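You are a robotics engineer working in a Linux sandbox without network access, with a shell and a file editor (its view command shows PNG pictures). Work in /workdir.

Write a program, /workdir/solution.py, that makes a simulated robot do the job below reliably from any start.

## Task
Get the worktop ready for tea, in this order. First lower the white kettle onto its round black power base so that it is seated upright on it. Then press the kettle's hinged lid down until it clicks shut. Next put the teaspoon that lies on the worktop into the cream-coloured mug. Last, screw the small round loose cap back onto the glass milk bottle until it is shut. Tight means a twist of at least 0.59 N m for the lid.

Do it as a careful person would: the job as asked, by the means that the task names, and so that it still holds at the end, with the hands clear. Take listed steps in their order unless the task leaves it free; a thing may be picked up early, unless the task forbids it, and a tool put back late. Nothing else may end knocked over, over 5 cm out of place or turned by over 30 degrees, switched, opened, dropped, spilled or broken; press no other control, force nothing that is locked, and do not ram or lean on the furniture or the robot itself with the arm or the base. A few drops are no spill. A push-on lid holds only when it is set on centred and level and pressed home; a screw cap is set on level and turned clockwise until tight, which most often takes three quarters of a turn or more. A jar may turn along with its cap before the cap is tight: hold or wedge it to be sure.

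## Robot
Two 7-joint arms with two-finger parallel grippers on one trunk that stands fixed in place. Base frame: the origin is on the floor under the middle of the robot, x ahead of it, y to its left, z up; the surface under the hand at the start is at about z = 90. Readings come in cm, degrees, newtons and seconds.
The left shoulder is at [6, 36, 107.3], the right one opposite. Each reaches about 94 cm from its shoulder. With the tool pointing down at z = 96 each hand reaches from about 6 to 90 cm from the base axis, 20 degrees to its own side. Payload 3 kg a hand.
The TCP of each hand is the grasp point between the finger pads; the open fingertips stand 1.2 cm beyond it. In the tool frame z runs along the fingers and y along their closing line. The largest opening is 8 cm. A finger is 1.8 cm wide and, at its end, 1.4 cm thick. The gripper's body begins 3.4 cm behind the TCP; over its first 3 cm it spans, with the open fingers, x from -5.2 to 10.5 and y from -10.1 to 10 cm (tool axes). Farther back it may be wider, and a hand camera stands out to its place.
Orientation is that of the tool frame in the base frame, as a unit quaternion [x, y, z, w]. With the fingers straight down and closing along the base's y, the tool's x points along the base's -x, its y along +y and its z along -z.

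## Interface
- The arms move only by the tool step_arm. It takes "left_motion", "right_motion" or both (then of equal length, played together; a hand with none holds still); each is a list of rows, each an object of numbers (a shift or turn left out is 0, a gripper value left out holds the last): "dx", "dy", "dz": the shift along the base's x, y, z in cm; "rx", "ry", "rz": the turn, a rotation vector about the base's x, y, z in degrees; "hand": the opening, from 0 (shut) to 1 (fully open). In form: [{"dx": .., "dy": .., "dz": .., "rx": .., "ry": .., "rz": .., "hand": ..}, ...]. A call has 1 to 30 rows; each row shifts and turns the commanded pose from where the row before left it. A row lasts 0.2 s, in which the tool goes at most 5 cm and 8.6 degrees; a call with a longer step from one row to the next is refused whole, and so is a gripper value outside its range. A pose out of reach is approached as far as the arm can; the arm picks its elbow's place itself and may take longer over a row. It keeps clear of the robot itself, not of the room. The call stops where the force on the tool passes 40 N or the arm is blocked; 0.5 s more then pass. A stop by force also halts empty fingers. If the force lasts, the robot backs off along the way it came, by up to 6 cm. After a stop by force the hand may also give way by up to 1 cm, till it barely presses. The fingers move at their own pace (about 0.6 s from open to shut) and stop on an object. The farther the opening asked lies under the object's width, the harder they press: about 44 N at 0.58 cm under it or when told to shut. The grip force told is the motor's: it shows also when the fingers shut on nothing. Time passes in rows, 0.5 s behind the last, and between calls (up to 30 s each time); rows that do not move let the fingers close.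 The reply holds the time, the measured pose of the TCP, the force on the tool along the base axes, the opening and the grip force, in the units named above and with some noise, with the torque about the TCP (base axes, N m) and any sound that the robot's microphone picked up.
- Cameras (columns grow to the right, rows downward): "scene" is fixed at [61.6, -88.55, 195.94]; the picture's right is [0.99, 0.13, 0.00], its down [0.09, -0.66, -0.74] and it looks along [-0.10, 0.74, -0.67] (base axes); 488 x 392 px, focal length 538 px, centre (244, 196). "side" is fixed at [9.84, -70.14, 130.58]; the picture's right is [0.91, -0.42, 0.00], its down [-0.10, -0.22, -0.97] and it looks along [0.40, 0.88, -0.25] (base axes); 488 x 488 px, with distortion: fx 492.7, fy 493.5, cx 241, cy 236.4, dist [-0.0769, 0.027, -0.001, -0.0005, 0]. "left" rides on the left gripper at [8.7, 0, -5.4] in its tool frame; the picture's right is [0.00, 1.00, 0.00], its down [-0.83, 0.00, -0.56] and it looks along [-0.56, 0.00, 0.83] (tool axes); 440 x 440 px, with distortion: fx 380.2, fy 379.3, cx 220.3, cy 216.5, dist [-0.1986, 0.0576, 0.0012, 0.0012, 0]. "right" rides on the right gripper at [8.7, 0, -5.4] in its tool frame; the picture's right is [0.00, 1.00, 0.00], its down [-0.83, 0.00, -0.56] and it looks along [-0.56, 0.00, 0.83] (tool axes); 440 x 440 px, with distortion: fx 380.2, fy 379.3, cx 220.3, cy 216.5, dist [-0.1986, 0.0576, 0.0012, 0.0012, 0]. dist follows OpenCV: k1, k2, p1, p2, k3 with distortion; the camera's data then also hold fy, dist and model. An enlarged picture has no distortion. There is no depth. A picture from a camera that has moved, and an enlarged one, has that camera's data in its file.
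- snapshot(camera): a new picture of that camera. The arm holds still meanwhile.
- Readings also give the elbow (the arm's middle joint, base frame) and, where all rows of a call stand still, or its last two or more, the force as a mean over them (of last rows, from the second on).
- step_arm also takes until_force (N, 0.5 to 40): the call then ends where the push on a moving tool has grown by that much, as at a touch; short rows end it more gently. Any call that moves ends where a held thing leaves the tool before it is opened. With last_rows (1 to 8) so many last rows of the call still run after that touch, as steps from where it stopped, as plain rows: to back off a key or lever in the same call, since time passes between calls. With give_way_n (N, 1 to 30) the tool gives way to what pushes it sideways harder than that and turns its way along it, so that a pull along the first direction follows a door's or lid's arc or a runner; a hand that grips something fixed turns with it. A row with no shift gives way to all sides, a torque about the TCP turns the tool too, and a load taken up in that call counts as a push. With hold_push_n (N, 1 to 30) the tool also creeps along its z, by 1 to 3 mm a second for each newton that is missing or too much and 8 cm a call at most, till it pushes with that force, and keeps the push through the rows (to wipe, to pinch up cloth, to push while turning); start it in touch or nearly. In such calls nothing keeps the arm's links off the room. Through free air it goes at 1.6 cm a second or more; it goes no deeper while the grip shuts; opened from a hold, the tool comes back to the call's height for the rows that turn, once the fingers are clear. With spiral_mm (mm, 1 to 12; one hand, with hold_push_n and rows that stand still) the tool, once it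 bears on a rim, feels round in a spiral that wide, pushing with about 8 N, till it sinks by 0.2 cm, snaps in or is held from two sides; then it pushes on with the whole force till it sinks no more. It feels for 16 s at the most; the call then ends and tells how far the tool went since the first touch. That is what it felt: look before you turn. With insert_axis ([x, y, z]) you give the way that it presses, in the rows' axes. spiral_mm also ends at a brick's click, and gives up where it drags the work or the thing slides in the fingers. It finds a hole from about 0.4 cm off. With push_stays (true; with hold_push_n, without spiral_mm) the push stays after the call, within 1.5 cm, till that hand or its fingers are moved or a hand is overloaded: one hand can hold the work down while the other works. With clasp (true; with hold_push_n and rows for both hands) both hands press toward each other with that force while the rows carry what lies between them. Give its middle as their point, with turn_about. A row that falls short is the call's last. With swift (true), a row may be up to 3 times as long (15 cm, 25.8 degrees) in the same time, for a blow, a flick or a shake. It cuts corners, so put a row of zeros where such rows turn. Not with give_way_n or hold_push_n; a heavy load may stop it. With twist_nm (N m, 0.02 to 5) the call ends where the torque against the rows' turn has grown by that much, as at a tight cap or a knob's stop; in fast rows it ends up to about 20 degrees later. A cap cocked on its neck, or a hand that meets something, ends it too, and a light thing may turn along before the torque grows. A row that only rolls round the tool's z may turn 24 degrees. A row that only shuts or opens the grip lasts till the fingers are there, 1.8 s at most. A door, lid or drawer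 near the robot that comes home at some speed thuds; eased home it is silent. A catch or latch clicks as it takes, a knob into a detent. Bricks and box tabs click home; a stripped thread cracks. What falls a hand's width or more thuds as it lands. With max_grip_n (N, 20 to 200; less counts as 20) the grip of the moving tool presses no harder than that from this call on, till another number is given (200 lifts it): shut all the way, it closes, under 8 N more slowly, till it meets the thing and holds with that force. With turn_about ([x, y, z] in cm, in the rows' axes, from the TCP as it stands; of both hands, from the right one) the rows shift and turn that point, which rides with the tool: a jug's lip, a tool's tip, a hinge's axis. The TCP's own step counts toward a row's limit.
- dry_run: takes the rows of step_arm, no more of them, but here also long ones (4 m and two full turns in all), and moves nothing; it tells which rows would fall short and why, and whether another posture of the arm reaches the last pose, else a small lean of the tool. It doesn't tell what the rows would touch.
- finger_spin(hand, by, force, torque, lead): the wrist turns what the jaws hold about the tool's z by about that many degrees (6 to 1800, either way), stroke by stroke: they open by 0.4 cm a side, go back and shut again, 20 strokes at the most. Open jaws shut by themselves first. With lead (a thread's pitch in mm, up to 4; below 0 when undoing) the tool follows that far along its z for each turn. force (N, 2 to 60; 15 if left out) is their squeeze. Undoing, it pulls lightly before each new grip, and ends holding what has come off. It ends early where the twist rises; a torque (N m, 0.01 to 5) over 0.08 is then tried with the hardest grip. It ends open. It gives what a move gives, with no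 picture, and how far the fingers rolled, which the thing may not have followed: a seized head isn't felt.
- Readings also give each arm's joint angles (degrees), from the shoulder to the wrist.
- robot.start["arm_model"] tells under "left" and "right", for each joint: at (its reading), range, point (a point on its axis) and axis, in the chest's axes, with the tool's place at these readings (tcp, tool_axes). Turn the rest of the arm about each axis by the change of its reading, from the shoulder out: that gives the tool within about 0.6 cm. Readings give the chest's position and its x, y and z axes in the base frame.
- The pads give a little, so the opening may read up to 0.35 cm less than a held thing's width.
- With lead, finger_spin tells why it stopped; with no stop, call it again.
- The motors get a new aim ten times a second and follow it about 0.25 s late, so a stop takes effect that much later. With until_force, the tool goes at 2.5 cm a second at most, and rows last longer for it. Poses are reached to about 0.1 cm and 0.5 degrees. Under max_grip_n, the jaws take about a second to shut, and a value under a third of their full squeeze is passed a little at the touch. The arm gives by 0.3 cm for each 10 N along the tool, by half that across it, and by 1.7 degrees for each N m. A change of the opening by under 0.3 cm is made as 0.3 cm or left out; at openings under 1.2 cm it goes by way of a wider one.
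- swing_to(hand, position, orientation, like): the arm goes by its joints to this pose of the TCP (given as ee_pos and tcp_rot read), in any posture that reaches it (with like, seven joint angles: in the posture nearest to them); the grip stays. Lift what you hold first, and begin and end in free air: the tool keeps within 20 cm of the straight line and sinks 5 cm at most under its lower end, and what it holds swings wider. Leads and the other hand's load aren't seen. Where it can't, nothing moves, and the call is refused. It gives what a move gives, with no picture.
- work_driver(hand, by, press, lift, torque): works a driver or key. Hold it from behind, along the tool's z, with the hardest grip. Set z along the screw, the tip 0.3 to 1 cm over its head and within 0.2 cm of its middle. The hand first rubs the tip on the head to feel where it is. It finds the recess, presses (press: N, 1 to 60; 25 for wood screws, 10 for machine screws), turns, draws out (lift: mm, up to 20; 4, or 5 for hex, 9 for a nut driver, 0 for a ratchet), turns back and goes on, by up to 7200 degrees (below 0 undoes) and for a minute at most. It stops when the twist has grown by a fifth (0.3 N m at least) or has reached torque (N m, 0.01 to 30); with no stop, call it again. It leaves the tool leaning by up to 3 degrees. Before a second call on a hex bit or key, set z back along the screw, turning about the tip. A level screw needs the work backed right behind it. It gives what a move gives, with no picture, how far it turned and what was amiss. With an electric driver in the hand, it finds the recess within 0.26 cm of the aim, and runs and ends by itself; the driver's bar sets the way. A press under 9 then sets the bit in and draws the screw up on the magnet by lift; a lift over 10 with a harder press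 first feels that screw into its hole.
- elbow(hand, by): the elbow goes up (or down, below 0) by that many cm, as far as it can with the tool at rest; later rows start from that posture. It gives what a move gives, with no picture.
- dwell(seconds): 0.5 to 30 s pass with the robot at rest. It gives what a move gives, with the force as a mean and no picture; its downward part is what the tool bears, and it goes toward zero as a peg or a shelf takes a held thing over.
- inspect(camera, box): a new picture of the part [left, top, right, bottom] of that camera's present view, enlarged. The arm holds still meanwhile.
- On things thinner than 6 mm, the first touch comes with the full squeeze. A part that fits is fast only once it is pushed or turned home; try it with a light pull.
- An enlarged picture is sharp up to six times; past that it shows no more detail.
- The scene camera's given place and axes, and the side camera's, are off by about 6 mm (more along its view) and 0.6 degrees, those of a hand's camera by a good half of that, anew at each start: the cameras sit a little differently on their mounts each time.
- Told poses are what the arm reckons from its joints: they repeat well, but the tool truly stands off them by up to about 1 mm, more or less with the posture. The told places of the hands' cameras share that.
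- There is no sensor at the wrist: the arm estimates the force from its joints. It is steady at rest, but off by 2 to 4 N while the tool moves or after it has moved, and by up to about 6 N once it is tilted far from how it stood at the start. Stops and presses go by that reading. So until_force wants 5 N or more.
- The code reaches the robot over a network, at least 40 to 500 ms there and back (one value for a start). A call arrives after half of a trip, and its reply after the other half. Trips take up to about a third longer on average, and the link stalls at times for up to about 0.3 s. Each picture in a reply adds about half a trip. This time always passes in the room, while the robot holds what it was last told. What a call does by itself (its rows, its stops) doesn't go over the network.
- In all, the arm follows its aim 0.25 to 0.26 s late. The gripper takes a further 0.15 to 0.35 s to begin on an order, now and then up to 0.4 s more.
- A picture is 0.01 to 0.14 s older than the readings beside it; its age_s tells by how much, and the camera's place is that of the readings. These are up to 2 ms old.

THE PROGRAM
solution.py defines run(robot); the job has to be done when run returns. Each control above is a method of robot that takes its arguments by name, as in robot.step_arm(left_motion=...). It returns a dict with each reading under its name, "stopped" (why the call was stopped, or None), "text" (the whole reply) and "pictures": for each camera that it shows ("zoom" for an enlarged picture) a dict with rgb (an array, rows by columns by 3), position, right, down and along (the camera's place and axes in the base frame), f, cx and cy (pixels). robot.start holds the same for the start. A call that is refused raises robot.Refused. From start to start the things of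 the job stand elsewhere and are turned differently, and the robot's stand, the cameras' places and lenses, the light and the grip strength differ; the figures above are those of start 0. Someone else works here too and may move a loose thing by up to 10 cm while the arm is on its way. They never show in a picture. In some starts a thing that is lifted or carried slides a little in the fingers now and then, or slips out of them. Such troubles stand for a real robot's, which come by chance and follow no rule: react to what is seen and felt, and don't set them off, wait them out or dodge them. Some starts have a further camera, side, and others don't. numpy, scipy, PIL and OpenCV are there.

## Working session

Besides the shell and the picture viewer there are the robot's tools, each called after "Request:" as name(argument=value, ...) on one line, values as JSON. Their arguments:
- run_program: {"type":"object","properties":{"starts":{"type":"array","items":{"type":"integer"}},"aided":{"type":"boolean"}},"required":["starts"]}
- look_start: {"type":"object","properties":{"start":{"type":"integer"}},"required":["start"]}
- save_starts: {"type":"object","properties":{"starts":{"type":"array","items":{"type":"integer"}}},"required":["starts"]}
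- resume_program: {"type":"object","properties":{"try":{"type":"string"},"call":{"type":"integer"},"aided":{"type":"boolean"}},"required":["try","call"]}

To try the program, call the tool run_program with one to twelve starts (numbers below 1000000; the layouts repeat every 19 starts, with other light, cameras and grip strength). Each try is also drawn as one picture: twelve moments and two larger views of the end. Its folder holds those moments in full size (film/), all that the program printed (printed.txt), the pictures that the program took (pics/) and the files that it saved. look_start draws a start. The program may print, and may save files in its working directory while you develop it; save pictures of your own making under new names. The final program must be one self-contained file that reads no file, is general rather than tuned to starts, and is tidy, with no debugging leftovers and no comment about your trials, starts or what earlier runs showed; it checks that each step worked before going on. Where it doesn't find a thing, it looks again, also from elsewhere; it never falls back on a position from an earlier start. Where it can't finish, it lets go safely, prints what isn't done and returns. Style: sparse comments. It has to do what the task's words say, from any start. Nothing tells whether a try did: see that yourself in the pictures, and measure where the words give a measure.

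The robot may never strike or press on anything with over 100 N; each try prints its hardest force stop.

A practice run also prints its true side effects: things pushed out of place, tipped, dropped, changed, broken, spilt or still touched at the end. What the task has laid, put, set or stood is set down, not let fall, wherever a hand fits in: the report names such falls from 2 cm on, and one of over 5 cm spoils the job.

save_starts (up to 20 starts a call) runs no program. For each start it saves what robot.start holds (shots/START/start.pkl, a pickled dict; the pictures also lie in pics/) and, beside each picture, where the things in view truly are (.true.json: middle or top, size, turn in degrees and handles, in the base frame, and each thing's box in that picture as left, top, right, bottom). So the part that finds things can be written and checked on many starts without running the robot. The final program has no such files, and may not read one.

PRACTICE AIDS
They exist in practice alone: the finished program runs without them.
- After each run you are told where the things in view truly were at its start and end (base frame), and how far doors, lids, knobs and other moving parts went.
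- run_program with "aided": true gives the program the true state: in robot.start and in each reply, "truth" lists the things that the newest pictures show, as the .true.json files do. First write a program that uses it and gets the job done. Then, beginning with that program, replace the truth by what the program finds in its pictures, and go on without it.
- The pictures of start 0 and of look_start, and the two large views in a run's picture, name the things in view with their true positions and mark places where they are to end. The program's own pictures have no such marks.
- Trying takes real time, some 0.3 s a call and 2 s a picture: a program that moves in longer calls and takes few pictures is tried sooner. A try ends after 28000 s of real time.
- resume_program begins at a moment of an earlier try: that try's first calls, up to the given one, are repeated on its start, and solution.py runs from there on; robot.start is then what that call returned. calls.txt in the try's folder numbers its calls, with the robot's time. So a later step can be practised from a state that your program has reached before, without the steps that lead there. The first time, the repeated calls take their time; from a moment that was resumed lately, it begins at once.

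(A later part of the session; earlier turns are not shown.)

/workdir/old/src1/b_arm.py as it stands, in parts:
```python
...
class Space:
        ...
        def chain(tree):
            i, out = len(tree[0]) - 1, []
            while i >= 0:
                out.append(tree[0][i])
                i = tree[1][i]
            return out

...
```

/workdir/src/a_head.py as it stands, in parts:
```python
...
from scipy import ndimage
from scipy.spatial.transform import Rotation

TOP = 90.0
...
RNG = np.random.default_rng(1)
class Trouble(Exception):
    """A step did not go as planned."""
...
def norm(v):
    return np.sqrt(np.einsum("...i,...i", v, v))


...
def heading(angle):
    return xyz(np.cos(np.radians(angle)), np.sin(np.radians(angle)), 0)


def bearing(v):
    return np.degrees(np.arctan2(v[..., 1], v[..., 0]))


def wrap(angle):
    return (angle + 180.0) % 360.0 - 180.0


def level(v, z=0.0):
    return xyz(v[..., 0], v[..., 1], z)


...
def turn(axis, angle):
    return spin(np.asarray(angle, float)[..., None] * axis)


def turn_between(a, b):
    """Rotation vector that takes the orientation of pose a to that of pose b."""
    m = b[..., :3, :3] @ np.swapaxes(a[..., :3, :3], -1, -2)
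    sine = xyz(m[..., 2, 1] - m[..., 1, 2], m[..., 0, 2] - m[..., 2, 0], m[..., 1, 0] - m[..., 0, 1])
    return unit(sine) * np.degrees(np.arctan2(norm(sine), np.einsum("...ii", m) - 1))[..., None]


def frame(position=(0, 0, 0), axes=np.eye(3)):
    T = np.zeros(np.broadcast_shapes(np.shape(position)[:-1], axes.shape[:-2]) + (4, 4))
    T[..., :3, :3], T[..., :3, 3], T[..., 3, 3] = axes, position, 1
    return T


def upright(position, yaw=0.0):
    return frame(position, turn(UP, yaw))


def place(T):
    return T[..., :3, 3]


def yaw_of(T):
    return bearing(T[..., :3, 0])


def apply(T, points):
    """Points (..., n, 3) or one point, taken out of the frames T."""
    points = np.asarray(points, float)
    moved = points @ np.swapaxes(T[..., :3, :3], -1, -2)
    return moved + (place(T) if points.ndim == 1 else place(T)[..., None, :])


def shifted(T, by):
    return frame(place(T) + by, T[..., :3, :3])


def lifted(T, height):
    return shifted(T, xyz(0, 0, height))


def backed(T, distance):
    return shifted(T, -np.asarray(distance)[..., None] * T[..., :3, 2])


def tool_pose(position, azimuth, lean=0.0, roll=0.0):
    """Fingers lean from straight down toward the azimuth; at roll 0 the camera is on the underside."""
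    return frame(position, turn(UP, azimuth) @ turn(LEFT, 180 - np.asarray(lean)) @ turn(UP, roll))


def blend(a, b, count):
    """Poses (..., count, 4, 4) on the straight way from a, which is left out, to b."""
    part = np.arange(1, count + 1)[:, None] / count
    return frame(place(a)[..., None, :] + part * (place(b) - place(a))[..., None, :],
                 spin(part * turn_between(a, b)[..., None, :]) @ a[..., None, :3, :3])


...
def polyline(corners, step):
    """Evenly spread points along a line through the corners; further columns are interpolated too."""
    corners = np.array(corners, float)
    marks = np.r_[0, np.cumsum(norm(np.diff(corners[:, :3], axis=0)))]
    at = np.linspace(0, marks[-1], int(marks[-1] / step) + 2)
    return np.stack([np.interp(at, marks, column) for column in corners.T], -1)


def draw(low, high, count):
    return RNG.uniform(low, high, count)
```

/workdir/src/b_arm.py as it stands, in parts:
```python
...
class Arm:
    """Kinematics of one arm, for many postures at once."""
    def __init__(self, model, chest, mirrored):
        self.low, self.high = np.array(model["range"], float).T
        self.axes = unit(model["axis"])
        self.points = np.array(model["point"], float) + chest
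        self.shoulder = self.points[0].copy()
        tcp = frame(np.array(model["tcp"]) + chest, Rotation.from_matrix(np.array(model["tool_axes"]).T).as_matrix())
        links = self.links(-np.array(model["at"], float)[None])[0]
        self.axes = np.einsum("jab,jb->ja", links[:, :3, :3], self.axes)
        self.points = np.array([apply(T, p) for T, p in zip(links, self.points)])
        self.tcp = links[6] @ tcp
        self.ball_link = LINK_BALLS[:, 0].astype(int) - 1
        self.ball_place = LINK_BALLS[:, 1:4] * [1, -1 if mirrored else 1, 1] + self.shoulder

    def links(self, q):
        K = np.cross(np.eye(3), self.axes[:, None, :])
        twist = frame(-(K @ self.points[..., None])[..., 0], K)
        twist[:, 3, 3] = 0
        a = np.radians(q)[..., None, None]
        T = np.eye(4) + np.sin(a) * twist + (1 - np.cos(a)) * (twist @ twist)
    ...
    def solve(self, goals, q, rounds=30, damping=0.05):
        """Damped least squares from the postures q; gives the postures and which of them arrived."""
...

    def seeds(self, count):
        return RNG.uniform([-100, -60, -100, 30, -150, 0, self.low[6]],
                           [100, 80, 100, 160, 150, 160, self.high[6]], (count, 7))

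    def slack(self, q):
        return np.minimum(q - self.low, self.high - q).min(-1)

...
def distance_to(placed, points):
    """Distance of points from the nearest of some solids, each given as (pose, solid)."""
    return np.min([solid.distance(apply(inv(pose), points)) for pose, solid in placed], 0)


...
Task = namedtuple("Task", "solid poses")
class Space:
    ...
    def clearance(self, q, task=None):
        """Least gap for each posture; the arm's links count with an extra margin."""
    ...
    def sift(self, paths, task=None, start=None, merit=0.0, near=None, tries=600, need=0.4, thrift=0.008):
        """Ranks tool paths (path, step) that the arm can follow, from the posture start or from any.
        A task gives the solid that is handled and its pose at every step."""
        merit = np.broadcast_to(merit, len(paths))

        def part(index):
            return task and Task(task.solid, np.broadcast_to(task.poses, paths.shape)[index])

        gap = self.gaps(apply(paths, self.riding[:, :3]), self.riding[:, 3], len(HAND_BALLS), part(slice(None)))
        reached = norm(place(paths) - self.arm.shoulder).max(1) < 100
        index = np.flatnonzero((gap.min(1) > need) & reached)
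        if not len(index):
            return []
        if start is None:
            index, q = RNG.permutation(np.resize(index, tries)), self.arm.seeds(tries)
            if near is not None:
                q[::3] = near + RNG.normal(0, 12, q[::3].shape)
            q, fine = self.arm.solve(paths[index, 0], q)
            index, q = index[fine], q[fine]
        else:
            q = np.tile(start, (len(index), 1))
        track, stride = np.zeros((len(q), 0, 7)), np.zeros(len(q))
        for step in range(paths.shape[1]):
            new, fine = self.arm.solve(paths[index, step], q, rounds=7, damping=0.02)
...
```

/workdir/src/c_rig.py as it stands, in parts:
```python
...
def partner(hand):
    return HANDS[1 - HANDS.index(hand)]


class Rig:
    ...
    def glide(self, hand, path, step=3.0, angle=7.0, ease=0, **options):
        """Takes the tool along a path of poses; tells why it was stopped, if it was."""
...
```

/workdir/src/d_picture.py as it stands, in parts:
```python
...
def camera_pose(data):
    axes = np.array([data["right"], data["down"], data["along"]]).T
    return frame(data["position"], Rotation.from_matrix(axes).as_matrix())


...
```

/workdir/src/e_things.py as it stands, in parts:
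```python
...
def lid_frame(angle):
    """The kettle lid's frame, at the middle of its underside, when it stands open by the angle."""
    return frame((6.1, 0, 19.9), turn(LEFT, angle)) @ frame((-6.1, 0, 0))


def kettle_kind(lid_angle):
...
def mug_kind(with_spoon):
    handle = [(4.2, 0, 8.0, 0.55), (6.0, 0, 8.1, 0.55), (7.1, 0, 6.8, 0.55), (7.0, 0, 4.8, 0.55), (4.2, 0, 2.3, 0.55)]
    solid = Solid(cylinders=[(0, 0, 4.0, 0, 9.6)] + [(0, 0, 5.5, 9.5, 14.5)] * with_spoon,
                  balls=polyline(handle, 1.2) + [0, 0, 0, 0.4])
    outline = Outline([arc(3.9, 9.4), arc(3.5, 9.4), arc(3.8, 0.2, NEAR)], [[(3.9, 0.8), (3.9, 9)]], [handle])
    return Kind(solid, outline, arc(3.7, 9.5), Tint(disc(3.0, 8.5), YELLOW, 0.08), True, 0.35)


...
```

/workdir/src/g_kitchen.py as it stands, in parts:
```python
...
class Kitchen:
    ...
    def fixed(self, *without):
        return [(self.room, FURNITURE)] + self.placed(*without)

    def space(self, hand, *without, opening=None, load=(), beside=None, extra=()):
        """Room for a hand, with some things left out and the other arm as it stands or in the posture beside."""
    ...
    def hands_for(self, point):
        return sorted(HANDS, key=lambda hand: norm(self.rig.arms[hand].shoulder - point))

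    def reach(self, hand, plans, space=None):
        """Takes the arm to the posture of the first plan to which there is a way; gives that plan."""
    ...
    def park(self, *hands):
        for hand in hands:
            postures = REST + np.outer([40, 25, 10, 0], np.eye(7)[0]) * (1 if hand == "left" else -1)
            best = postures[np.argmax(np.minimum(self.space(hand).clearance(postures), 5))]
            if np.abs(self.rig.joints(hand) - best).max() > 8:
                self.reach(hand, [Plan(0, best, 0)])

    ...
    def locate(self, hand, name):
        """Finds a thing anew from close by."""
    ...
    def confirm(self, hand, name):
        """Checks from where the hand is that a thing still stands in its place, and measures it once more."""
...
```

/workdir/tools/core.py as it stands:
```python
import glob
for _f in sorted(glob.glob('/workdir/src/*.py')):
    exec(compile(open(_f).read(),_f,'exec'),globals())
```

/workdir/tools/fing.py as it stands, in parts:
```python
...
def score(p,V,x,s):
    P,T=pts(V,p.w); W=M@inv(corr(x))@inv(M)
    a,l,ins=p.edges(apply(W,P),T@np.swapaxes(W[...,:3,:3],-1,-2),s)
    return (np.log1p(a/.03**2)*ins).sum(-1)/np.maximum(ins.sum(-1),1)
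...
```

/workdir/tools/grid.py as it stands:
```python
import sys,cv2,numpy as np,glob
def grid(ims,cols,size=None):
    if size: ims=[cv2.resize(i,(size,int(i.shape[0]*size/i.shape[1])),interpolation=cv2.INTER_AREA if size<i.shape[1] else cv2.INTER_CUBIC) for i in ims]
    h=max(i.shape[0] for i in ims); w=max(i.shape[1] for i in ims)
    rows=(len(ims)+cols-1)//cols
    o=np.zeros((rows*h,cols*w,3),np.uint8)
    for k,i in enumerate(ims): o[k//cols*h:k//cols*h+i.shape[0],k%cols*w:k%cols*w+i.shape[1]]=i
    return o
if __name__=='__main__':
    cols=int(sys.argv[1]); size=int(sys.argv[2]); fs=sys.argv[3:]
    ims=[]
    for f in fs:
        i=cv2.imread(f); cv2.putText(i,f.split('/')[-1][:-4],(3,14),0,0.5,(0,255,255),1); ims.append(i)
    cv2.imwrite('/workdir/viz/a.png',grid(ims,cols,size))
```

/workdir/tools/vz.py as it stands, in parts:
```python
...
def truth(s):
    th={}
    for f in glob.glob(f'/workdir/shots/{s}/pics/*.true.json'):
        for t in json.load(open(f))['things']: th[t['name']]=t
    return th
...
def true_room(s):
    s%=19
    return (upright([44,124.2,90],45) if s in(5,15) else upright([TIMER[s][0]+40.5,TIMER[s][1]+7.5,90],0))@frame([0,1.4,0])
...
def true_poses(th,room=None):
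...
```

```bash
cd /workdir; cat > src/h_carry.py <<'E'


# ---------------------------------------------------------------- carrying upright things

# Tool poses in the thing's frame, the opening to come with, and the range of widths that mean a hold.
Grasp = namedtuple("Grasp", "poses opening widths")
Carry = namedtuple("Carry", "grasp track posture score")


def by_handle(n):
    side = RNG.choice([-1, 1], n)
    return Grasp(tool_pose((9, 0, 18), 180 + side * draw(50, 85, n), 90, RNG.choice([-90, 90], n)), 4.6, (1.9, 3.1))


def by_rim(n):
    side = RNG.choice([-1, 1], n)
    poses = tool_pose(xyz(0, 6.05 * side, 17.9), 0, draw(-5, 30, n), RNG.choice([0, 180], n))
    return Grasp(frame(place(poses), turn(AHEAD, 5 * side) @ poses[:, :3, :3]), 4.0, (0.1, 1.0))


def by_neck(n):
    return Grasp(tool_pose((0, 0, 16), draw(0, 360, n), draw(35, 75, n), RNG.choice([0, 180], n)), 7.0, (3.2, 4.9))


def tracks(start, goal, swing, lift, bow):
    """Ways for a thing: straight up, over on a bow while it turns by swing, and straight down."""
    part = np.linspace(0, 1, 12)[:, None]
    a, b = (np.broadcast_to(point, (len(swing), 3))[:, None] for point in (place(start), goal))
    way = a + part * (b - a) + 4 * part * (1 - part) * bow[:, None, None] * np.cross(UP, b - a)
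    points = np.concatenate([a, level(way, TOP + lift[:, None]), b], 1)
    return upright(points, yaw_of(start)[..., None] + swing[:, None] * np.r_[0, part[:, 0], 1])


def either_way(swing):
    """Turns of nearly a half circle may go the other way round."""
    swing = wrap(swing)
    return swing - 360 * np.sign(swing) * (np.abs(swing) > draw(110, 250, len(swing)))


def rebased(track, start, goal):
    """The track, bent a little so that it runs from the pose start to the point goal."""
    part = np.r_[0, np.linspace(0, 1, len(track) - 2), 1]
    shift = np.outer(1 - part, place(start) - place(track[0])) + np.outer(part, goal - place(track[-1]))
    return upright(place(track) + shift, yaw_of(track) + (1 - part) * wrap(yaw_of(start) - yaw_of(track[0])))


class Porter(Kitchen):
    """Takes hold of things, and carries the upright ones low over the worktop."""

    def room_around(self, name, poses):
        """The gap that a thing at each of the poses would have to all else."""
        shell = self.kinds[name].solid.shell
        return (distance_to(self.fixed(name), apply(poses, shell[:, :3])) - shell[:, 3]).min(-1)

    def carries(self, hand, name, grasp, track, merit=0.0, **setting):
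        """Ranks the ways of carrying a thing, one for each pair of a grasp pose and a track."""
        gap = self.room_around(name, track[:, 1:-1])
        height = place(track)[:, 1, 2] - TOP
        fine = gap.min(1) > np.minimum(0.8, gap[:, 0] - 0.1)
        merit = np.where(fine, merit + 0.5 * np.minimum(gap, 3).mean(1) + np.minimum(gap.min(1), 2) - 0.25 * height, -99)
        held = track @ grasp.poses[:, None]
        paths = np.concatenate([chain(backed(held[:, 0], 9), (held[:, 0], 3))[:, :-1], held,
                                blend(held[:, -1], backed(held[:, -1], 8), 3)], 1)
        task = Task(self.kinds[name].solid, np.pad(track, ((0, 0), (3, 3), (0, 0), (0, 0)), "edge"))
        plans = self.space(hand, name, opening=grasp.opening, **setting).sift(paths, task, merit=merit, tries=1000)
        return [Carry(grasp._replace(poses=grasp.poses[plan.index]), track[plan.index], plan.posture, plan.score)
                for plan in plans]

    def aim(self, hand, name):
        """Measures a thing from where the hand waits; the plan holds only if it has hardly moved."""
        planned = self.at[name]
        pose = self.confirm(hand, name)
        if norm(place(pose) - place(planned)) > 1.5 or norm(turn_between(planned, pose)) > 12:
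            raise Trouble(f"the {name} has been moved")
        return pose

    def check_hold(self, hand, name, widths):
        if not widths[0] <= self.rig.opening(hand) <= widths[1]:
            raise Trouble(f"the {hand} hand does not hold the {name}")

    def take(self, hand, name, tool, grasp):
        """Goes in to the tool pose and grips; leaves again if that fails."""
        rig, outside = self.rig, self.rig.pose(hand)
        try:
            rig.move(hand, np.array([backed(tool, 6), tool]), until_force=8)
            rig.grip(hand, 0)
            self.check_hold(hand, name, grasp.widths)
        except Trouble:
            rig.grip(hand, grasp.opening)
            rig.glide(hand, outside)
            raise

    def let_go(self, hand, opening):
        self.rig.grip(hand, opening)
        self.rig.move(hand, backed(self.rig.pose(hand), 8), 1.5, ease=3)

    def set_down(self, hand, tool, weight):
        """Lowers the load at the tool pose until it bears; tells how far above that pose this was."""
        self.rig.glide(hand, lifted(tool, -1.0), 0.2, until_force=weight + 4)
        return place(self.rig.pose(hand))[2] - place(tool)[2]

    def carry(self, hand, name, plans, weight, last_look=None):
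        """Carries a thing by the best plan; if that fails on the way, the thing is put back."""
        rig = self.rig
        rig.grip(hand, plans[0].grasp.opening)
        grasp, track, *_ = self.reach(hand, plans)
        track = rebased(track, self.aim(hand, name), place(track[-1]))
        self.take(hand, name, track[0] @ grasp.poses, grasp)
        way = track @ inv(track[0]) @ rig.pose(hand)
        try:
            rig.move(hand, way[1], 0.6, ease=3)
            rig.move(hand, way[2:-1], 1.8, 5.0, ease=6)
            self.check_hold(hand, name, grasp.widths)
            if last_look:
                shift = last_look(track[-2])
                way[-2:], track[-1] = shifted(way[-2:], shift), shifted(track[-1], shift)
                rig.move(hand, way[-2], 0.4, ease=2)
            self.at[name] = track[-1]
            return self.set_down(hand, way[-1], weight)
        except Trouble:
            here = np.argmin(norm(place(way[1:-1]) - place(rig.pose(hand))) + norm(turn_between(way[1:-1], rig.pose(hand))))
            if grasp.widths[0] <= rig.opening(hand) <= grasp.widths[1]:
                rig.glide(hand, way[1:here + 2][::-1], 1.8, 5.0, ease=6)
                self.set_down(hand, way[0], weight)
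            else:
                self.at[name] = upright(level(place(track[here + 1]), TOP), yaw_of(track[here + 1]))
            raise
        finally:
            self.let_go(hand, grasp.opening)
E
cat > src/i_job.py <<'E'


# ---------------------------------------------------------------- the job

SEAT = 1.7
SPOON_TIP = np.array([7.0, 0, 1.0])
CAP_HOLD, MOUTH = 1.4, 19.8


class Tea(Porter):

    # ------------------------------------------------------------ kettle

    def seatings(self, hand, starts, n=900):
        """Ways of carrying the kettle from these poses onto its base, its handle toward the room."""
        swing = either_way(yaw_of(self.room) + 180 + draw(-85, 85, n) - yaw_of(starts))
        track = tracks(starts, place(self.at["base"]) + SEAT * UP, swing, RNG.choice([3.8, 3.8, 7.8, 11.0], n),
                       RNG.normal(0, 0.18, n))
        return self.carries(hand, "kettle", by_handle(n), track, -0.004 * np.abs(swing))

    def turnings(self, hand, n=300):
        """Ways of turning the kettle on the worktop so that it can then be carried by its handle."""
        kettle = self.at["kettle"]
        stands = upright(place(kettle) + level(RNG.normal(0, 3.5, (4000, 3))), draw(0, 360, 4000))
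        stands = stands[(self.room_around("kettle", stands) > 2.5) & (place(inv(self.room) @ stands)[:, 0] > 9 - DEPTH)]
        if not len(stands):
            return []
        stands = np.array([plan.track[0] for plan in self.seatings(hand, np.resize(stands, (1500, 4, 4)), 1500)[:12]])
        if not len(stands):
            return []
        stands = np.resize(stands, (n, 4, 4))
        swing = either_way(yaw_of(stands) - yaw_of(kettle))
        track = tracks(kettle, place(stands), swing, np.full(n, 2.2), RNG.normal(0, 0.4, n))
        merit = -0.008 * np.abs(swing)
        return (self.carries(hand, "kettle", by_handle(n), track, merit)
                or self.carries(hand, "kettle", by_rim(n), track, merit))

    def seat_kettle(self):
        hand = self.hands_for(place(self.at["base"]))[0]
        self.locate(hand, "base")
        self.locate(hand, "kettle")
        plans = self.seatings(hand, self.at["kettle"])
        if not plans:
            plans = self.turnings(hand)
            if not plans:
                raise Trouble("there is no way to take the kettle")
            self.carry(hand, "kettle", plans, 9)
            self.locate(hand, "kettle")
            plans = self.seatings(hand, self.at["kettle"]) or self.seatings(hand, self.at["kettle"], 2500)
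        if not plans:
            raise Trouble("there is no way to carry the kettle to its base")
        print("seat", self.carry(hand, "kettle", plans, 9))
        self.confirm(hand, "kettle")

    # ------------------------------------------------------------ lid

    def finger_ways(self, hand, tips, lid_angle, n=300):
        """Paths that take the shut fingers' tips through points in the kettle's frame."""
        axes = tool_pose((0, 0, 0), 180 + draw(-70, 70, n), draw(15, 60, n), draw(0, 360, n))[:, None, :3, :3]
        paths = self.at["kettle"] @ backed(frame(polyline(tips, 3.0), axes), 1.2)
        task = Task(kettle_kind(lid_angle).solid, self.at["kettle"])
        return paths, self.space(hand, "kettle", opening=0).sift(paths, task, near=self.rig.joints(hand), thrift=0.02)

    def shut_lid(self):
        rig, hand = self.rig, self.hands_for(place(self.at["kettle"]))[0]
        rig.grip(hand, 0)
        paths, plans = self.finger_ways(hand, [(13, 0, 28.6), (4, 0, 28.6)], 55)
        path = paths[self.reach(hand, plans).index]
        rig.glide(hand, path, 0.5, until_force=7)
        self.kinds["kettle"] = kettle_kind(0)
        knob = apply(lid_frame(0), KNOB)
        paths, plans = self.finger_ways(hand, [knob + 4 * UP, knob - 1.2 * UP], 0)
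        path = paths[self.reach(hand, plans).index]
        print("press", rig.glide(hand, path, 0.3, until_force=7), place(inv(self.at["kettle"]) @ backed(rig.pose(hand), -1.2)))
        rig.move(hand, path[0])

    # ------------------------------------------------------------ spoon

    def spoon_ways(self, hand, grip, n=150):
        """The ways of picking the spoon up with this grip and of standing it in the mug, with their plans."""
        spoon, mug = self.at["spoon"], self.at["mug"]
        pick = chain(lifted(spoon @ grip, 8), (spoon @ grip, 3))[None]
        picks = self.space(hand, "spoon", opening=3).sift(pick, tries=120, near=self.rig.joints(hand), thrift=0.002)
        if not picks:
            return None
        azimuth = draw(0, 360, n)
        stood = frame(place(mug) + 1.6 * heading(azimuth) + 0.6 * UP, turn(UP, azimuth) @ turn(LEFT, draw(70, 82, n)))
        stood = stood @ frame(-SPOON_TIP) @ grip
        drop = chain(lifted(stood, 12), (stood, 4), (lifted(backed(stood, 4), 5), 2))
        task = Task(self.kinds["mug"].solid, mug)
        drops = self.space(hand, "spoon", "mug", opening=3).sift(drop, task, near=picks[0].posture, tries=400)
        return (picks[0].score + drops[0].score, hand, grip, picks, drop, drops) if drops else None

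    def plan_spoon(self):
        for leans, hand in itertools.product(((25, 12), (38, 2, -8)), self.hands_for(place(self.at["spoon"]))):
            grips = [tool_pose((-3.5 - (lean < 15), 0, 1.6), 0, lean, roll) for lean in leans for roll in (0, 180)]
            ways = [way for way in (self.spoon_ways(hand, grip) for grip in grips) if way]
            if ways:
                return max(ways, key=lambda way: way[0])[1:]
        raise Trouble("there is no way to get the spoon into the mug")

    def pick_up(self, hand, name, grip, grasp, squeeze):
        """Takes a small thing off the worktop from above; gives the tool's pose in the thing's frame."""
        rig, above = self.rig, self.rig.pose(hand)
        try:
            tool = self.aim(hand, name) @ grip
            rig.move(hand, np.array([lifted(tool, 5), lifted(tool, 0.8)]), until_force=8)
            if name == "spoon":
                rig.glide(hand, lifted(tool, -0.8), 0.15, until_force=5)
                tool = lifted(rig.pose(hand), 0.12)
            rig.move(hand, tool, 0.3)
            rig.grip(hand, 0, squeeze)
            self.check_hold(hand, name, grasp.widths)
            held = inv(self.at[name]) @ rig.pose(hand)
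            rig.move(hand, lifted(tool, 8), 1.5, ease=2)
            self.check_hold(hand, name, grasp.widths)
            return held
        except Trouble:
            rig.grip(hand, grasp.opening)
            rig.glide(hand, above)
            raise

    def put_spoon(self):
        rig = self.rig
        for name in ("mug", "spoon"):
            self.locate(self.hands_for(place(self.at["spoon"]))[0], name)
        self.park(*HANDS)
        hand, grip, picks, drop, drops = self.plan_spoon()
        grasp = Grasp(grip, 3.0, (0.3, 1.3))
        rig.grip(hand, grasp.opening)
        self.reach(hand, picks)
        held = self.pick_up(hand, "spoon", grip, grasp, 200)
        shell = self.kinds["spoon"].solid.shell
        load = np.c_[apply(inv(held), shell[:, :3]), shell[:, 3]]
        del self.at["spoon"]
        path = drop[self.reach(hand, drops, self.space(hand, load=load)).index]
        mug = self.at["mug"]
        path = shifted(path, place(self.confirm(hand, "mug")) - place(mug))
        rig.move(hand, np.array([path[0], lifted(path[4], 1.5)]), 1.0, until_force=6)
        print("spoon", self.set_down(hand, path[4], 1))
        rig.grip(hand, grasp.opening)
        rig.move(hand, path[5:], 1.0, ease=2)
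        self.kinds["mug"] = mug_kind(True)
        rig.snapshot(hand)

    # ------------------------------------------------------------ bottle

    def holds(self, hand, stands, merit):
        """Paths on which a hand takes the bottle's body at each of the stands, with their plans."""
        n = len(stands)
        tools = backed(tool_pose(place(stands) + 7 * UP, draw(0, 360, n), draw(68, 88, n), 180), 0.6)
        paths = chain(backed(tools, 9), (tools, 3))
        task = Task(KINDS["bottle"].solid, stands[:, None])
        return paths, self.space(hand, "bottle", opening=8).sift(paths, task, merit=merit, tries=1500)

    def cap_picks(self, hand, **setting):
        tools = tool_pose(place(self.at["cap"]) + CAP_HOLD * UP, np.arange(0, 360, 10.0))
        paths = chain(lifted(tools, 8), (tools, 3))
        return paths, self.space(hand, "cap", "bottle", opening=6.5, **setting).sift(paths, near=self.rig.joints(hand))

    def twists(self, hand, stand, sweep, **setting):
        """Paths that come down on the bottle's mouth and turn clockwise by the sweep, with their plans."""
        rolls = np.arange(0, 360, 10.0)[:, None] - np.r_[0, 0, np.arange(0, sweep + 1, 20.0)]
        heights = np.r_[MOUTH + 5, MOUTH + 2.5, np.full(rolls.shape[1] - 2, MOUTH)]
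        paths = tool_pose(place(stand) + heights[:, None] * UP, rolls)
        return paths, self.space(hand, "bottle", "cap", opening=6.5, **setting).sift(paths, near=self.rig.joints(hand))

    def bottle_moves(self, start, goal, n=500):
        """The hand and its plans for carrying the bottle from one pose to another."""
        for hand in self.hands_for((place(start) + place(goal)) / 2):
            swing = wrap(yaw_of(goal) - yaw_of(start)) + draw(-8, 8, n)
            track = tracks(start, place(goal), swing, RNG.choice([1.5, 3.2, 3.2], n), RNG.normal(0, 0.25, n))
            plans = self.carries(hand, "bottle", by_neck(n), track)
            if plans:
                return hand, plans
        return None

    def plan_capping(self):
        """A stand for the bottle at which one hand can hold it and the other can screw the cap on."""
        bottle, n = self.at["bottle"], 1200
        stands = self.room @ frame(xyz(draw(6 - DEPTH, -44, n), draw(-100, -20, n), 0))
        stands = upright(place(stands), yaw_of(bottle))
        stands = np.concatenate([stands[self.room_around("bottle", stands) > 3], np.tile(bottle, (80, 1, 1))])
        way = norm(place(stands) - place(bottle))
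        options = []
        for holder in HANDS:
            paths, plans = self.holds(holder, stands, 3.0 * (way == 0) - 0.03 * way)
            options += [(plan.score, holder, plan, paths[plan.index]) for plan in plans[:25]]
        for _, holder, plan, path in sorted(options, key=lambda option: -option[0]):
            stand, capper = stands[plan.index], partner(holder)
            posture = self.rig.arms[holder].solve(path[-1:], plan.posture[None])[0][0]
            setting = {"beside": posture, "extra": [(stand, KINDS["bottle"].solid)]}
            if self.twists(capper, stand, 160, beside=posture)[1] and self.cap_picks(capper, **setting)[1]:
                move = way[plan.index] > 0 and self.bottle_moves(bottle, stand)
                if move is not None:
                    return holder, plan, path, stand, move
        raise Trouble("there is no place where the bottle can be capped")
E
python3 - <<'E'
s=open('/workdir/src/b_arm.py').read()
s=s.replace("(gap.min(1) > need) & reached)","(gap.min(1) > need) & reached & (merit > -50))")
open('/workdir/src/b_arm.py','w').write(s)
E
cat > tools/fake.py <<'E'
import sys; sys.path.insert(0,'/workdir/tools')
from vz import *
class FRig:
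    def __init__(s,d):
        s.arms={h:Arm(d['arm_model'][h],np.array(d['chest position']),h=='left') for h in HANDS}
        s.q={h:np.array(d[h+'_joint angles']) for h in HANDS}; s.w={h:8 for h in HANDS}
        s.mounts={h:inv(tool(d,h))@camera_pose(d['pictures'][h]) for h in HANDS}; s.way=0
    def joints(s,h): return s.q[h]
    def opening(s,h): return s.w[h]
    def pose(s,h): return s.arms[h].pose(s.q[h])
    def travel(s,h,r): s.q[h]=r[-1]; s.last=len(r); s.way+=sum(np.abs(b-a).max() for a,b in zip(r,r[1:]))
    def snapshot(s,h): return None
def world(s):
    d=load(s); k=Tea.__new__(Tea); k.rig=FRig(d); k.kinds=dict(KINDS); k.room=true_room(s); k.at=true_poses(truth(s),k.room)
    for n in k.at: k.at[n]=upright(level(place(k.at[n]),TOP),yaw_of(k.at[n]))
    return k
E
cat > /tmp/p1.py <<'E'
import sys; sys.path.insert(0,'/workdir/tools')
from fake import *
for s in map(int,sys.argv[1:]):
    k=world(s); t=time.time(); k.park(*HANDS); print(s,'park',k.rig.q['left'][0],k.rig.q['right'][0],end=' | ')
    h='left'; p=k.seatings(h,k.at['kettle']); print('seat',len(p),'%.1f'%(p[0].score if p else -9),'%.1fs'%(time.time()-t),end=' | ')
    if not p:
        p=k.turnings(h); print('turn',len(p),end=' ')
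        if p:
            print(p[0].grasp.opening,'%.1f'%p[0].score,'yaw',yaw_of(p[0].track[[0,-1]]).round(),end=' ');k.reach(h,p); k.at['kettle']=p[0].track[-1]; p=k.seatings(h,k.at['kettle']); print('seat',len(p),'%.1f'%(p[0].score if p else -9),'%.1fs'%(time.time()-t),end=' | ')
    if not p: print(); continue
    k.reach(h,p); print('lift %.1f yaw %.0f route %d'%(place(p[0].track[1])[2]-90,yaw_of(inv(k.room)@p[0].track[-1]),k.rig.last),end=' | '); k.at['kettle']=p[0].track[-1]; k.park(h)
    print('lid',len(k.finger_ways(h,[(13,0,28.6),(4,0,28.6)],55)[1]),len(k.finger_ways(h,[(-1.3,0,26.5),(-1.3,0,21.3)],0)[1]),end=' | '); k.kinds['kettle']=kettle_kind(0)
    t=time.time()
    try:
        hand,grip,picks,drop,drops=k.plan_spoon(); print('spoon',hand,'lean %.0f'%np.degrees(np.arctan2(grip[0,2],-grip[2,2])),'%.1f %.1f'%(picks[0].score,drops[0].score),'dq %.0f'%np.abs(picks[0].posture-drops[0].posture).max(),'%.1fs'%(time.time()-t),end=' | ')
    except Trouble as e: print('SPOON FAIL',end=' | ')
    del k.at['spoon']; k.kinds['mug']=mug_kind(True); t=time.time()
    try:
        holder,plan,path,stand,move=k.plan_capping(); print('cap',holder,'%.1f'%plan.score,place(inv(k.room)@stand)[:2].round(),move and (move[0],len(move[1]),move[1][0].score.round(1)),'%.1fs'%(time.time()-t))
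    except Trouble as e: print('CAP FAIL')
E
export OMP_NUM_THREADS=1 OPENBLAS_NUM_THREADS=1; (python3 /tmp/p1.py 0 1 2 3 4 5 6 7 8 9 > /tmp/o1 2>&1 &  python3 /tmp/p1.py 10 11 12 13 14 15 16 17 18 > /tmp/o2 2>&1; wait); cat /tmp/o1 /tmp/o2
```

```text
0 park 10.0 -40.0 | seat 0 -9.0 3.0s | turn 26 4.0 4.9 yaw [114. -30.] seat 22 5.4 13.2s | lift 7.8 yaw -106 route 4 | lid 126 150 | SPOON FAIL | CAP FAIL
1 park 40.0 -40.0 | seat 0 -9.0 2.7s | turn 83 4.0 3.7 yaw [ 100. -104.] seat 17 5.0 12.7s | lift 3.8 yaw -107 route 5 | lid 51 0 | SPOON FAIL | CAP FAIL
2 park 10.0 -40.0 | seat 0 -9.0 2.5s | turn 0 
3 park 40.0 -40.0 | seat 0 -9.0 2.4s | turn 0 
4 park 10.0 -40.0 | seat 6 5.1 2.6s | lift 7.8 yaw -101 route 2 | lid 169 185 | SPOON FAIL | CAP FAIL
5 park 0.0 -40.0 | seat 0 -9.0 2.4s | turn 0 
6 park 10.0 -40.0 | seat 0 -9.0 2.5s | turn 8 4.6 6.1 yaw [-27.  -8.] seat 35 5.2 11.5s | lift 7.8 yaw -109 route 4 | lid 87 56 | SPOON FAIL | CAP FAIL
7 park 10.0 -40.0 | seat 12 5.0 2.6s | lift 7.8 yaw -174 route 3 | lid 41 0 | SPOON FAIL | CAP FAIL
8 park 40.0 -40.0 | seat 0 -9.0 2.6s | turn 12 4.0 5.4 yaw [117. 160.] seat 8 2.6 11.8s | lift 7.8 yaw 159 route 4 | lid 160 1 | SPOON FAIL | CAP FAIL
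9 park 10.0 -40.0 | seat 86 5.6 2.6s | lift 7.8 yaw 167 route 3 | lid 74 0 | SPOON FAIL | CAP FAIL
10 park 4.3 -40.0 | seat 136 5.2 3.6s | lift 3.8 yaw 166 route 2 | lid 109 0 | SPOON FAIL | CAP FAIL
11 park 10.0 -40.0 | seat 0 -9.0 2.9s | turn 50 4.0 4.2 yaw [112. -86.] seat 13 5.2 12.4s | lift 3.8 yaw -106 route 5 | lid 19 3 | SPOON FAIL | CAP FAIL
12 park 40.0 -40.0 | seat 0 -9.0 3.0s | turn 99 4.0 5.2 yaw [ 76. -36.] seat 32 5.8 12.5s | lift 3.8 yaw -96 route 5 | lid 17 13 | SPOON FAIL | CAP FAIL
13 park 5.2 -40.0 | seat 15 4.7 2.7s | lift 11.0 yaw -100 route 3 | lid 41 43 | SPOON FAIL | CAP FAIL
14 park 25.0 -40.0 | seat 0 -9.0 2.4s | turn 99 4.0 4.8 yaw [ 70. -77.] seat 57 4.6 11.7s | lift 7.8 yaw 164 route 4 | lid 120 49 | SPOON FAIL | CAP FAIL
15 park 0.0 -40.0 | seat 9 4.8 2.8s | lift 3.8 yaw -99 route 2 | lid 294 216 | SPOON FAIL | CAP FAIL
16 park 3.6 -40.0 | seat 18 5.0 2.5s | lift 3.8 yaw -99 route 4 | lid 133 196 | SPOON FAIL | CAP FAIL
17 park 3.3 -40.0 | seat 18 5.4 2.5s | lift 3.8 yaw -97 route 3 | lid 166 89 | SPOON FAIL | CAP FAIL
18 park 40.0 -40.0 | seat 26 2.2 2.8s | lift 11.0 yaw -111 route 2 | lid 97 30 | SPOON FAIL | CAP FAIL
```

```bash
cd /workdir; cat > /tmp/p2.py <<'E'
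import sys; sys.path.insert(0,'/workdir/tools')
from fake import *
for s in map(int,sys.argv[1:]):
    k=world(s); k.park(*HANDS); h='left'
    sp=k.space(h,'kettle',opening=4.6); sol=k.kinds['kettle'].solid
    print('==',s,'base',place(k.at['base']),'kettle',place(k.at['kettle']),'yaw in room',yaw_of(inv(k.room)@k.at['kettle']).round())
    yaws=np.arange(-180,180,15.)
    print('       ',' '.join('%4d'%y for y in yaws))
    for where,p in (('end',place(k.at['base'])+1.7*UP),('start',place(k.at['kettle']))):
      for al in (-100,-85,-70,-55,-40,40,55,70,85,100):
        poses=upright(p,yaws+yaw_of(k.room))
        best=np.full(len(yaws),-9.)
        for roll in (-90,90):
            g=tool_pose((9,0,18),180+al,90,roll); T=poses@g
            paths=chain(backed(T,8),(T,2))
            for pl in sp.sift(paths,Task(sol,poses[:,None]),tries=400): best[pl.index]=max(best[pl.index],pl.score)
        print('%5s%4d'%(where,al),' '.join('%4.1f'%b if b>-9 else '   .' for b in best))
E
export OMP_NUM_THREADS=1 OPENBLAS_NUM_THREADS=1; (python3 /tmp/p2.py 2 > /tmp/o1 2>&1 &  python3 /tmp/p2.py 5 3 > /tmp/o2 2>&1; wait); cat /tmp/o1 /tmp/o2
```

```text
== 2 base [92. 57. 90.] kettle [39.4  32.84 90.  ] yaw in room 3.0
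        -180 -165 -150 -135 -120 -105  -90  -75  -60  -45  -30  -15    0   15   30   45   60   75   90  105  120  135  150  165
  end-100    .    .    .    .    .    .    .    .    .    .    .    .    .    .    .    .    .    .    .    .    .    .    .    .
  end -85    .    .    .    .    .    .    .    .    .    .    .    .    .    .    .    .    .    .    .    .    .    .    .    .
  end -70    .    .    .    .  4.6    .  3.6  4.5  3.0    .    .    .    .    .    .    .    .    .    .    .    .    .    .    .
  end -55    .    .    .  4.3    .  3.2  4.4  4.2    .    .    .    .    .    .    .    .    .    .    .    .    .    .    .    .
  end -40    .    .  3.1    .  1.9  3.4  3.4    .    .    .    .    .    .    .    .    .    .    .    .    .    .    .    .    .
  end  40  3.4  3.5  3.6    .    .    .    .    .    .    .    .    .    .    .    .    .    .    .    .    .    .    .    .    .
  end  55  4.6  4.7    .    .    .    .    .    .    .    .    .    .    .    .    .    .    .    .    .    .    .    .    .  4.4
  end  70  4.9    .    .    .    .    .    .    .    .    .    .    .    .    .    .    .    .    .    .    .    .    .  3.1  4.7
  end  85    .    .    .    .    .    .    .    .    .    .    .    .    .    .    .    .    .    .    .    .    .    .    .    .
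  end 100    .    .    .    .    .    .    .    .    .    .    .    .    .    .    .    .    .    .    .    .    .    .    .    .
start-100    .    .    .    .    .    .    .    .    .    .    .    .    .    .    .    .    .    .    .    .    .    .    .    .
start -85    .    .    .    .    .    .    .    .    .    .    .    .    .    .    .    .    .    .    .    .    .    .    .    .
start -70    .    .    .    .    .    .    .    .    .    .    .  4.8    .    .    .  4.3  4.4  4.0  4.5  2.8    .    .    .    .
start -55    .    .    .    .    .    .    .    .    .    .  4.5    .    .    .    .  4.0  3.6  4.1    .    .    .    .    .    .
start -40    .    .    .    .    .  1.3    .    .    .  3.3  3.0    .    .    .  2.6  2.3    .  2.4    .    .    .    .    .    .
start  40    .  1.7  3.4    .    .    .    .    .    .    .  2.7  3.2  3.3    .    .    .    .    .    .    .    .    .    .    .
start  55    .  4.3  3.4    .    .    .    .    .    .  4.2  4.3  4.4  3.7    .    .    .    .    .    .    .    .    .    .    .
start  70  3.6  4.5    .    .    .    .    .  3.8  3.0  3.0  3.1  3.1    .    .    .    .    .    .    .    .    .    .    .    .
start  85    .    .    .    .    .    .    .    .    .    .    .    .    .    .    .    .    .    .    .    .    .    .    .    .
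start 100    .    .    .    .    .    .    .    .    .    .    .    .    .    .    .    .    .    .    .    .    .    .    .    .
== 5 base [57.  98.2 90. ] kettle [15.39 74.83 90.  ] yaw in room 85.0
        -180 -165 -150 -135 -120 -105  -90  -75  -60  -45  -30  -15    0   15   30   45   60   75   90  105  120  135  150  165
  end-100    .    .    .    .    .    .    .    .    .    .    .    .    .    .    .    .    .    .    .    .    .    .    .    .
  end -85    .    .    .    .    .    .    .    .    .    .    .    .    .    .    .    .    .    .    .    .    .    .    .    .
  end -70    .    .  4.9  4.7  1.7    .    .    .    .    .    .    .    .    .    .    .    .    .    .    .    .    .    .    .
  end -55    .  4.7  4.6  2.9    .    .    .    .    .    .    .    .    .    .    .    .    .    .    .    .    .    .    .    .
  end -40  3.4  3.5  2.1    .  3.0    .    .    .    .    .    .    .    .    .    .    .    .    .    .    .    .    .    .    .
  end  40  3.6    .    .    .    .    .    .    .    .    .    .    .    .    .    .    .    .    .    .    .  3.5  3.0    .  3.1
  end  55    .    .    .    .    .    .    .    .    .    .    .    .    .    .    .    .    .    .    .  4.4  4.3    .  3.8  4.6
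  end  70    .    .    .    .    .    .    .    .    .    .    .    .    .    .    .    .    .    .  3.1  4.0    .  3.8  4.8    .
  end  85    .    .    .    .    .    .    .    .    .    .    .    .    .    .    .    .    .    .    .    .    .    .    .    .
  end 100    .    .    .    .    .    .    .    .    .    .    .    .    .    .    .    .    .    .    .    .    .    .    .    .
start-100    .    .    .    .    .    .    .    .    .    .    .    .    .    .    .    .    .    .    .    .    .    .    .    .
start -85    .    .    .    .    .    .    .    .    .    .    .    .    .    .    .    .    .    .    .    .    .    .    .    .
start -70    .    .    .    .    .    .    .    .    .  3.5  4.8  4.9  4.9  4.6  4.7  3.6  2.4    .    .    .    .    .    .    .
start -55    .    .    .    .    .    .    .    .  3.0  4.4  4.6  4.5    .  4.5  4.2  3.0    .    .    .    .    .    .    .    .
start -40    .    .    .    .    .    .    .  1.7  3.3  3.6    .    .  3.3  3.3  2.7    .    .    .    .    .    .    .    .    .
start  40    .    .    .    .  3.2  3.4  3.2    .  3.0  3.0    .    .    .    .    .    .    .    .    .    .    .  1.1    .    .
start  55    .    .    .  3.8  4.6  4.0  3.2  4.3  4.0  3.3    .    .    .    .    .    .    .    .    .    .    .    .    .    .
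start  70    .    .  3.5  4.8  4.7  4.6  4.6  4.4  4.1    .    .    .    .    .    .    .    .    .    .    .    .    .    .    .
start  85    .    .    .    .    .    .    .    .    .    .    .    .    .    .    .    .    .    .    .    .    .    .    .    .
start 100    .    .    .    .    .    .    .    .    .    .    .    .    .    .    .    .    .    .    .    .    .    .    .    .
== 3 base [90.4 42.6 90. ] kettle [51.37 30.33 90.  ] yaw in room 82.0
        -180 -165 -150 -135 -120 -105  -90  -75  -60  -45  -30  -15    0   15   30   45   60   75   90  105  120  135  150  165
  end-100    .    .    .    .    .    .    .    .    .    .    .    .    .    .    .    .    .    .    .    .    .    .    .    .
  end -85    .    .    .    .    .    .    .    .    .    .    .    .    .    .    .    .    .    .    .    .    .    .    .    .
  end -70    .    .    .  4.7    .    .  4.6  4.4  3.5    .    .    .    .    .    .    .    .    .    .    .    .    .    .    .
  end -55    .    .  4.5  2.7    .  4.4  4.5  4.1    .    .    .    .    .    .    .    .    .    .    .    .    .    .    .    .
  end -40    .  3.2  2.0    .  3.4  3.5  3.4    .    .    .    .    .    .    .    .    .    .    .    .    .    .    .    .    .
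  end  40  3.5  3.6  2.9    .    .    .    .    .    .    .    .    .    .    .    .    .    .    .    .    .    .  1.9    .  3.4
  end  55  4.7  4.5  3.4    .    .    .    .    .    .    .    .    .    .    .    .    .    .    .    .    .  2.3    .  4.3  4.5
  end  70  4.8  4.6    .    .    .    .    .    .    .    .    .    .    .    .    .    .    .    .    .  1.6    .  4.3  4.7  4.9
  end  85    .    .    .    .    .    .    .    .    .    .    .    .    .    .    .    .    .    .    .    .    .    .    .    .
  end 100    .    .    .    .    .    .    .    .    .    .    .    .    .    .    .    .    .    .    .    .    .    .    .    .
start-100    .    .    .    .    .    .    .    .    .    .    .    .    .    .    .    .    .    .    .    .    .    .    .    .
start -85    .    .    .    .    .    .    .    .    .    .    .    .    .    .    .    .    .    .    .    .    .    .    .    .
start -70    .    .    .    .    .  1.6  3.8  4.8    .    .    .    .    .    .    .    .    .    .    .    .    .    .    .    .
start -55    .    .    .    .    .  3.2  4.6  4.0    .    .    .    .    .    .    .    .    .    .    .    .    .    .    .    .
start -40    .    .    .    .    .  3.5  3.6    .    .    .    .    .    .    .    .    .    .    .    .    .    .    .    .    .
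start  40  1.5  3.4  3.6  3.6    .    .    .    .    .    .    .    .    .    .    .    .    .    .    .    .    .    .    .    .
start  55  4.0  4.7  4.6  4.1    .    .    .    .    .    .    .    .    .    .    .    .    .    .    .    .    .    .    .    .
start  70  4.9  4.8  4.6    .    .    .    .    .    .    .  2.5    .    .    .    .    .    .    .    .    .    .    .    .  3.9
start  85    .    .    .    .    .    .    .    .    .    .    .    .    .    .    .    .    .    .    .    .    .    .    .    .
start 100    .    .    .    .    .    .    .    .    .    .    .    .    .    .    .    .    .    .    .    .    .    .    .    .
```

```bash
cd /workdir; python3 - <<'E'
s=open('/workdir/src/b_arm.py').read()
a=s.index('    def seeds(self'); b=s.index('    def slack')
s=s[:a]+'''    def seeds(self, goals):
        """For each goal, one of the stored postures that bring the tool near it."""
        near = self.index.query(np.c_[place(goals), 20 * goals[:, :3, 2]], 12)[1]
        q = self.stock[near[np.arange(len(goals)), RNG.integers(0, 12, len(goals))]]
        poses, middle = self.pose(q), (self.low[6] + self.high[6]) / 2
        roll = bearing((inv(poses) @ goals)[:, :3, 0]) * np.sign(self.axes[6] @ self.tcp[:3, 2])
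        q[:, 6] = np.clip(middle + wrap(q[:, 6] + roll - middle), self.low[6], self.high[6])
        return q

'''+s[b:]
s=s.replace('''+ self.shoulder

    def links''','''+ self.shoulder
        stock = RNG.uniform(np.maximum(self.low + 8, -150), np.minimum(self.high - 8, 195), (100000, 7))
        poses = np.concatenate([self.pose(part) for part in np.split(stock, 20)])
        useful = (np.abs(place(poses)[:, 2] - TOP - 25) < 35) & (place(poses)[:, 0] > -10) & (poses[:, 2, 2] < 0.4)
        self.stock, self.index = stock[useful], KDTree(np.c_[place(poses), 20 * poses[:, :3, 2]][useful])

    def links''')
s=s.replace('''            index, q = RNG.permutation(np.resize(index, tries)), self.arm.seeds(tries)
''','''            index = np.resize(RNG.permutation(index), tries)
            q = self.arm.seeds(paths[index, 0])
''')
open('/workdir/src/b_arm.py','w').write(s)
s=open('/workdir/src/a_head.py').read()
s=s.replace("from scipy.spatial.transform","from scipy.spatial import KDTree\nfrom scipy.spatial.transform")
open('/workdir/src/a_head.py','w').write(s)
E
cat > /tmp/p3.py <<'E'
import sys; sys.path.insert(0,'/workdir/tools')
from fake import *
t=time.time(); k=world(2); print(time.time()-t); A=k.rig.arms['left']; print(A.low,A.high,len(A.stock))
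for p,yaw,al in (((92,57,91.7),-105,-70),((39.4,32.8,90),0,-70),((39.4,32.8,90),-45,-70),((39.4,32.8,90),-120,60)):
  for roll in (-90,90):
    T=upright(p,yaw)@tool_pose((9,0,18),180+al,90,roll); G=np.tile(T,(200,1,1))
    q,f=A.solve(G,A.seeds(G)); sp=k.space('left','kettle',opening=4.6); c=sp.clearance(q[f][:,None],Task(k.kinds['kettle'].solid,upright(p,yaw)))[:,0]
    print(p,yaw,al,roll,f.sum(),(A.slack(q[f])>3).sum(),((A.slack(q[f])>3)&(c>0.4)).sum())
    for i in np.argsort(-c)[:40:10]: print('    ',q[f][i].round(),c[i].round(1))
E
python3 /tmp/p3.py
```

```text
0.20057010650634766
[-164.  -99. -164.    6. -164.  -33. -209.] [164.  99. 164. 174. 164. 179. 119.] 30831Traceback (most recent call last):
  File "/tmp/p3.py", line 7, in <module>
    q,f=A.solve(G,A.seeds(G)); sp=k.space('left','kettle',opening=4.6); c=sp.clearance(q[f][:,None],Task(k.kinds['kettle'].solid,upright(p,yaw)))[:,0]
                                                                          ~~~~~~~~~~~~^^^^^^^^^^^^^^^^^^^^^^^^^^^^^^^^^^^^^^^^^^^^^^^^^^^^^^^^^^^
  File "/workdir/src/b_arm.py", line 164, in clearance
    least = self.gaps(centres[:, 4:].reshape(q.shape[:-1] + (-1, 3)), padded[4:], BODY - 4, task)
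                      ~~~~~~~~~~~~~~~~~~~~~~^^^^^^^^^^^^^^^^^^^^^^^^
ValueError: cannot reshape array of size 0 into shape (0,1,newaxis,3)
```

```bash
cd /workdir; sed -i 's/^    q,f=A.solve(G,A.seeds(G)); sp/    q,f=A.solve(G,A.seeds(G))\n    if not f.any(): print(p,yaw,al,roll,0); continue\n    sp/' /tmp/p3.py; python3 /tmp/p3.py; python3 -c "
import pickle; d=pickle.load(open('/workdir/shots/0/start.pkl','rb')); print(d['arm_model'])"
```

```text
0.22583436965942383
[-164.  -99. -164.    6. -164.  -33. -209.] [164.  99. 164. 174. 164. 179. 119.] 30831
(92, 57, 91.7) -105 -70 -90 0
(92, 57, 91.7) -105 -70 90 0
(39.4, 32.8, 90) 0 -70 -90 181 181 168
     [ -13.   24.   47.  114.  -59.  135. -118.] 1.1
     [  12.   18.   18.  115.  -54.  127. -123.] 1.1
     [  12.   18.   18.  115.  -54.  127. -123.] 1.1
     [  70.   23.  -45.  117.  -46.  114. -133.] 1.1
(39.4, 32.8, 90) 0 -70 90 181 181 160
     [-13.  24.  47. 114. -59. 135.  62.] 0.6
     [-13.  24.  47. 114. -59. 135.  62.] 0.6
     [-13.  24.  47. 114. -59. 135.  62.] 0.6
     [ 12.  18.  18. 115. -54. 127.  57.] 0.6
(39.4, 32.8, 90) -45 -70 -90 200 200 0
     [ 136.  -54.  -81.  144. -100.  151. -126.] -2.2
     [ 136.  -54.  -81.  144. -100.  151. -126.] -2.2
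     [ -50.   27.  100.  143.  -86.  126. -124.] -2.2
     [ -50.   27.  100.  143.  -86.  126. -124.] -2.2
(39.4, 32.8, 90) -45 -70 90 200 200 0
     [ 136.  -54.  -81.  144. -100.  151.   54.] -2.2
     [ 136.  -54.  -81.  144. -100.  151.   54.] -2.2
     [ 136.  -54.  -81.  144. -100.  151.   54.] -2.2
     [-50.  27. 100. 143. -86. 126.  56.] -2.2
(39.4, 32.8, 90) -120 60 -90 200 200 0
     [ 151.  -35. -106.  119.  -29.  147.  -79.] -2.2
     [ 151.  -35. -106.  119.  -29.  147.  -79.] -2.2
     [ -62.  -87.   90.  128.   -2.  110. -179.] -2.2
     [ -62.  -87.   90.  128.   -2.  110. -179.] -2.2
(39.4, 32.8, 90) -120 60 90 200 184 0
     [ 151.  -35. -106.  119.  -29.  147.  101.] -2.2
     [ 151.  -35. -106.  119.  -29.  147.  101.] -2.2
     [-33.  51.  81. 116. -25. 154. 119.] -2.2
     [-33.  51.  81. 116. -25. 154. 119.] -2.2
{'left': {'at': [0.03, -16.1, -3.83, 89.83, -1.12, 106.2, -4.03], 'range': [[-164.0, 164.0], [-99.0, 99.0], [-164.0, 164.0], [6.0, 174.0], [-164.0, 164.0], [-33.0, 179.0], [-209.0, 119.0]], 'point': [[6.0, 36.0, 0.0], [6.0, 36.0, 0.0], [-2.76, 36.0, 30.36], [5.15, 36.55, 32.64], [39.62, 39.1, 51.29], [39.62, 39.1, 51.29], [48.4, 39.71, 40.6]], 'axis': [[0.0, 0.0, -1.0], [0.0005, 1.0, 0.0], [0.2772, -0.0002, -0.9608], [-0.0637, 0.9978, -0.0185], [-0.9579, -0.0663, -0.2794], [-0.0692, 0.9976, 0.0003], [-0.0004, -0.0003, 1.0]], 'slides': [False, False, False, False, False, False, False], 'tcp': [48.41, 39.71, 30.6], 'tool_axes': [[-1.0, 0.0012, -0.0004], [0.0012, 1.0, 0.0003], [0.0004, 0.0003, -1.0]]}, 'right': {'at': [35.92, -8.69, 5.83, 84.34, 0.9, 104.3, 41.9], 'range': [[-164.0, 164.0], [-99.0, 99.0], [-164.0, 164.0], [6.0, 174.0], [-164.0, 164.0], [-33.0, 179.0], [-209.0, 119.0]], 'point': [[6.0, -36.0, 0.0], [6.0, -36.0, 0.0], [2.13,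 -38.8, 31.24], [8.21, -33.36, 32.48], [34.3, -9.77, 49.96], [34.3, -9.77, 49.96], [40.85, -3.9, 39.26]], 'axis': [[0.0, 0.0, 1.0], [-0.5867, 0.8098, 0.0], [-0.1224, -0.0887, 0.9885], [-0.6649, 0.7467, -0.0153], [0.7211, 0.6472, 0.2471], [-0.6679, 0.7442, -0.0001], [0.0001, -0.0001, -1.0]], 'slides': [False, False, False, False, False, False, False], 'tcp': [40.85, -3.9, 29.26], 'tool_axes': [[-1.0, -0.0002, -0.0001], [-0.0002, 1.0, -0.0001], [0.0001, -0.0001, -1.0]]}}
```

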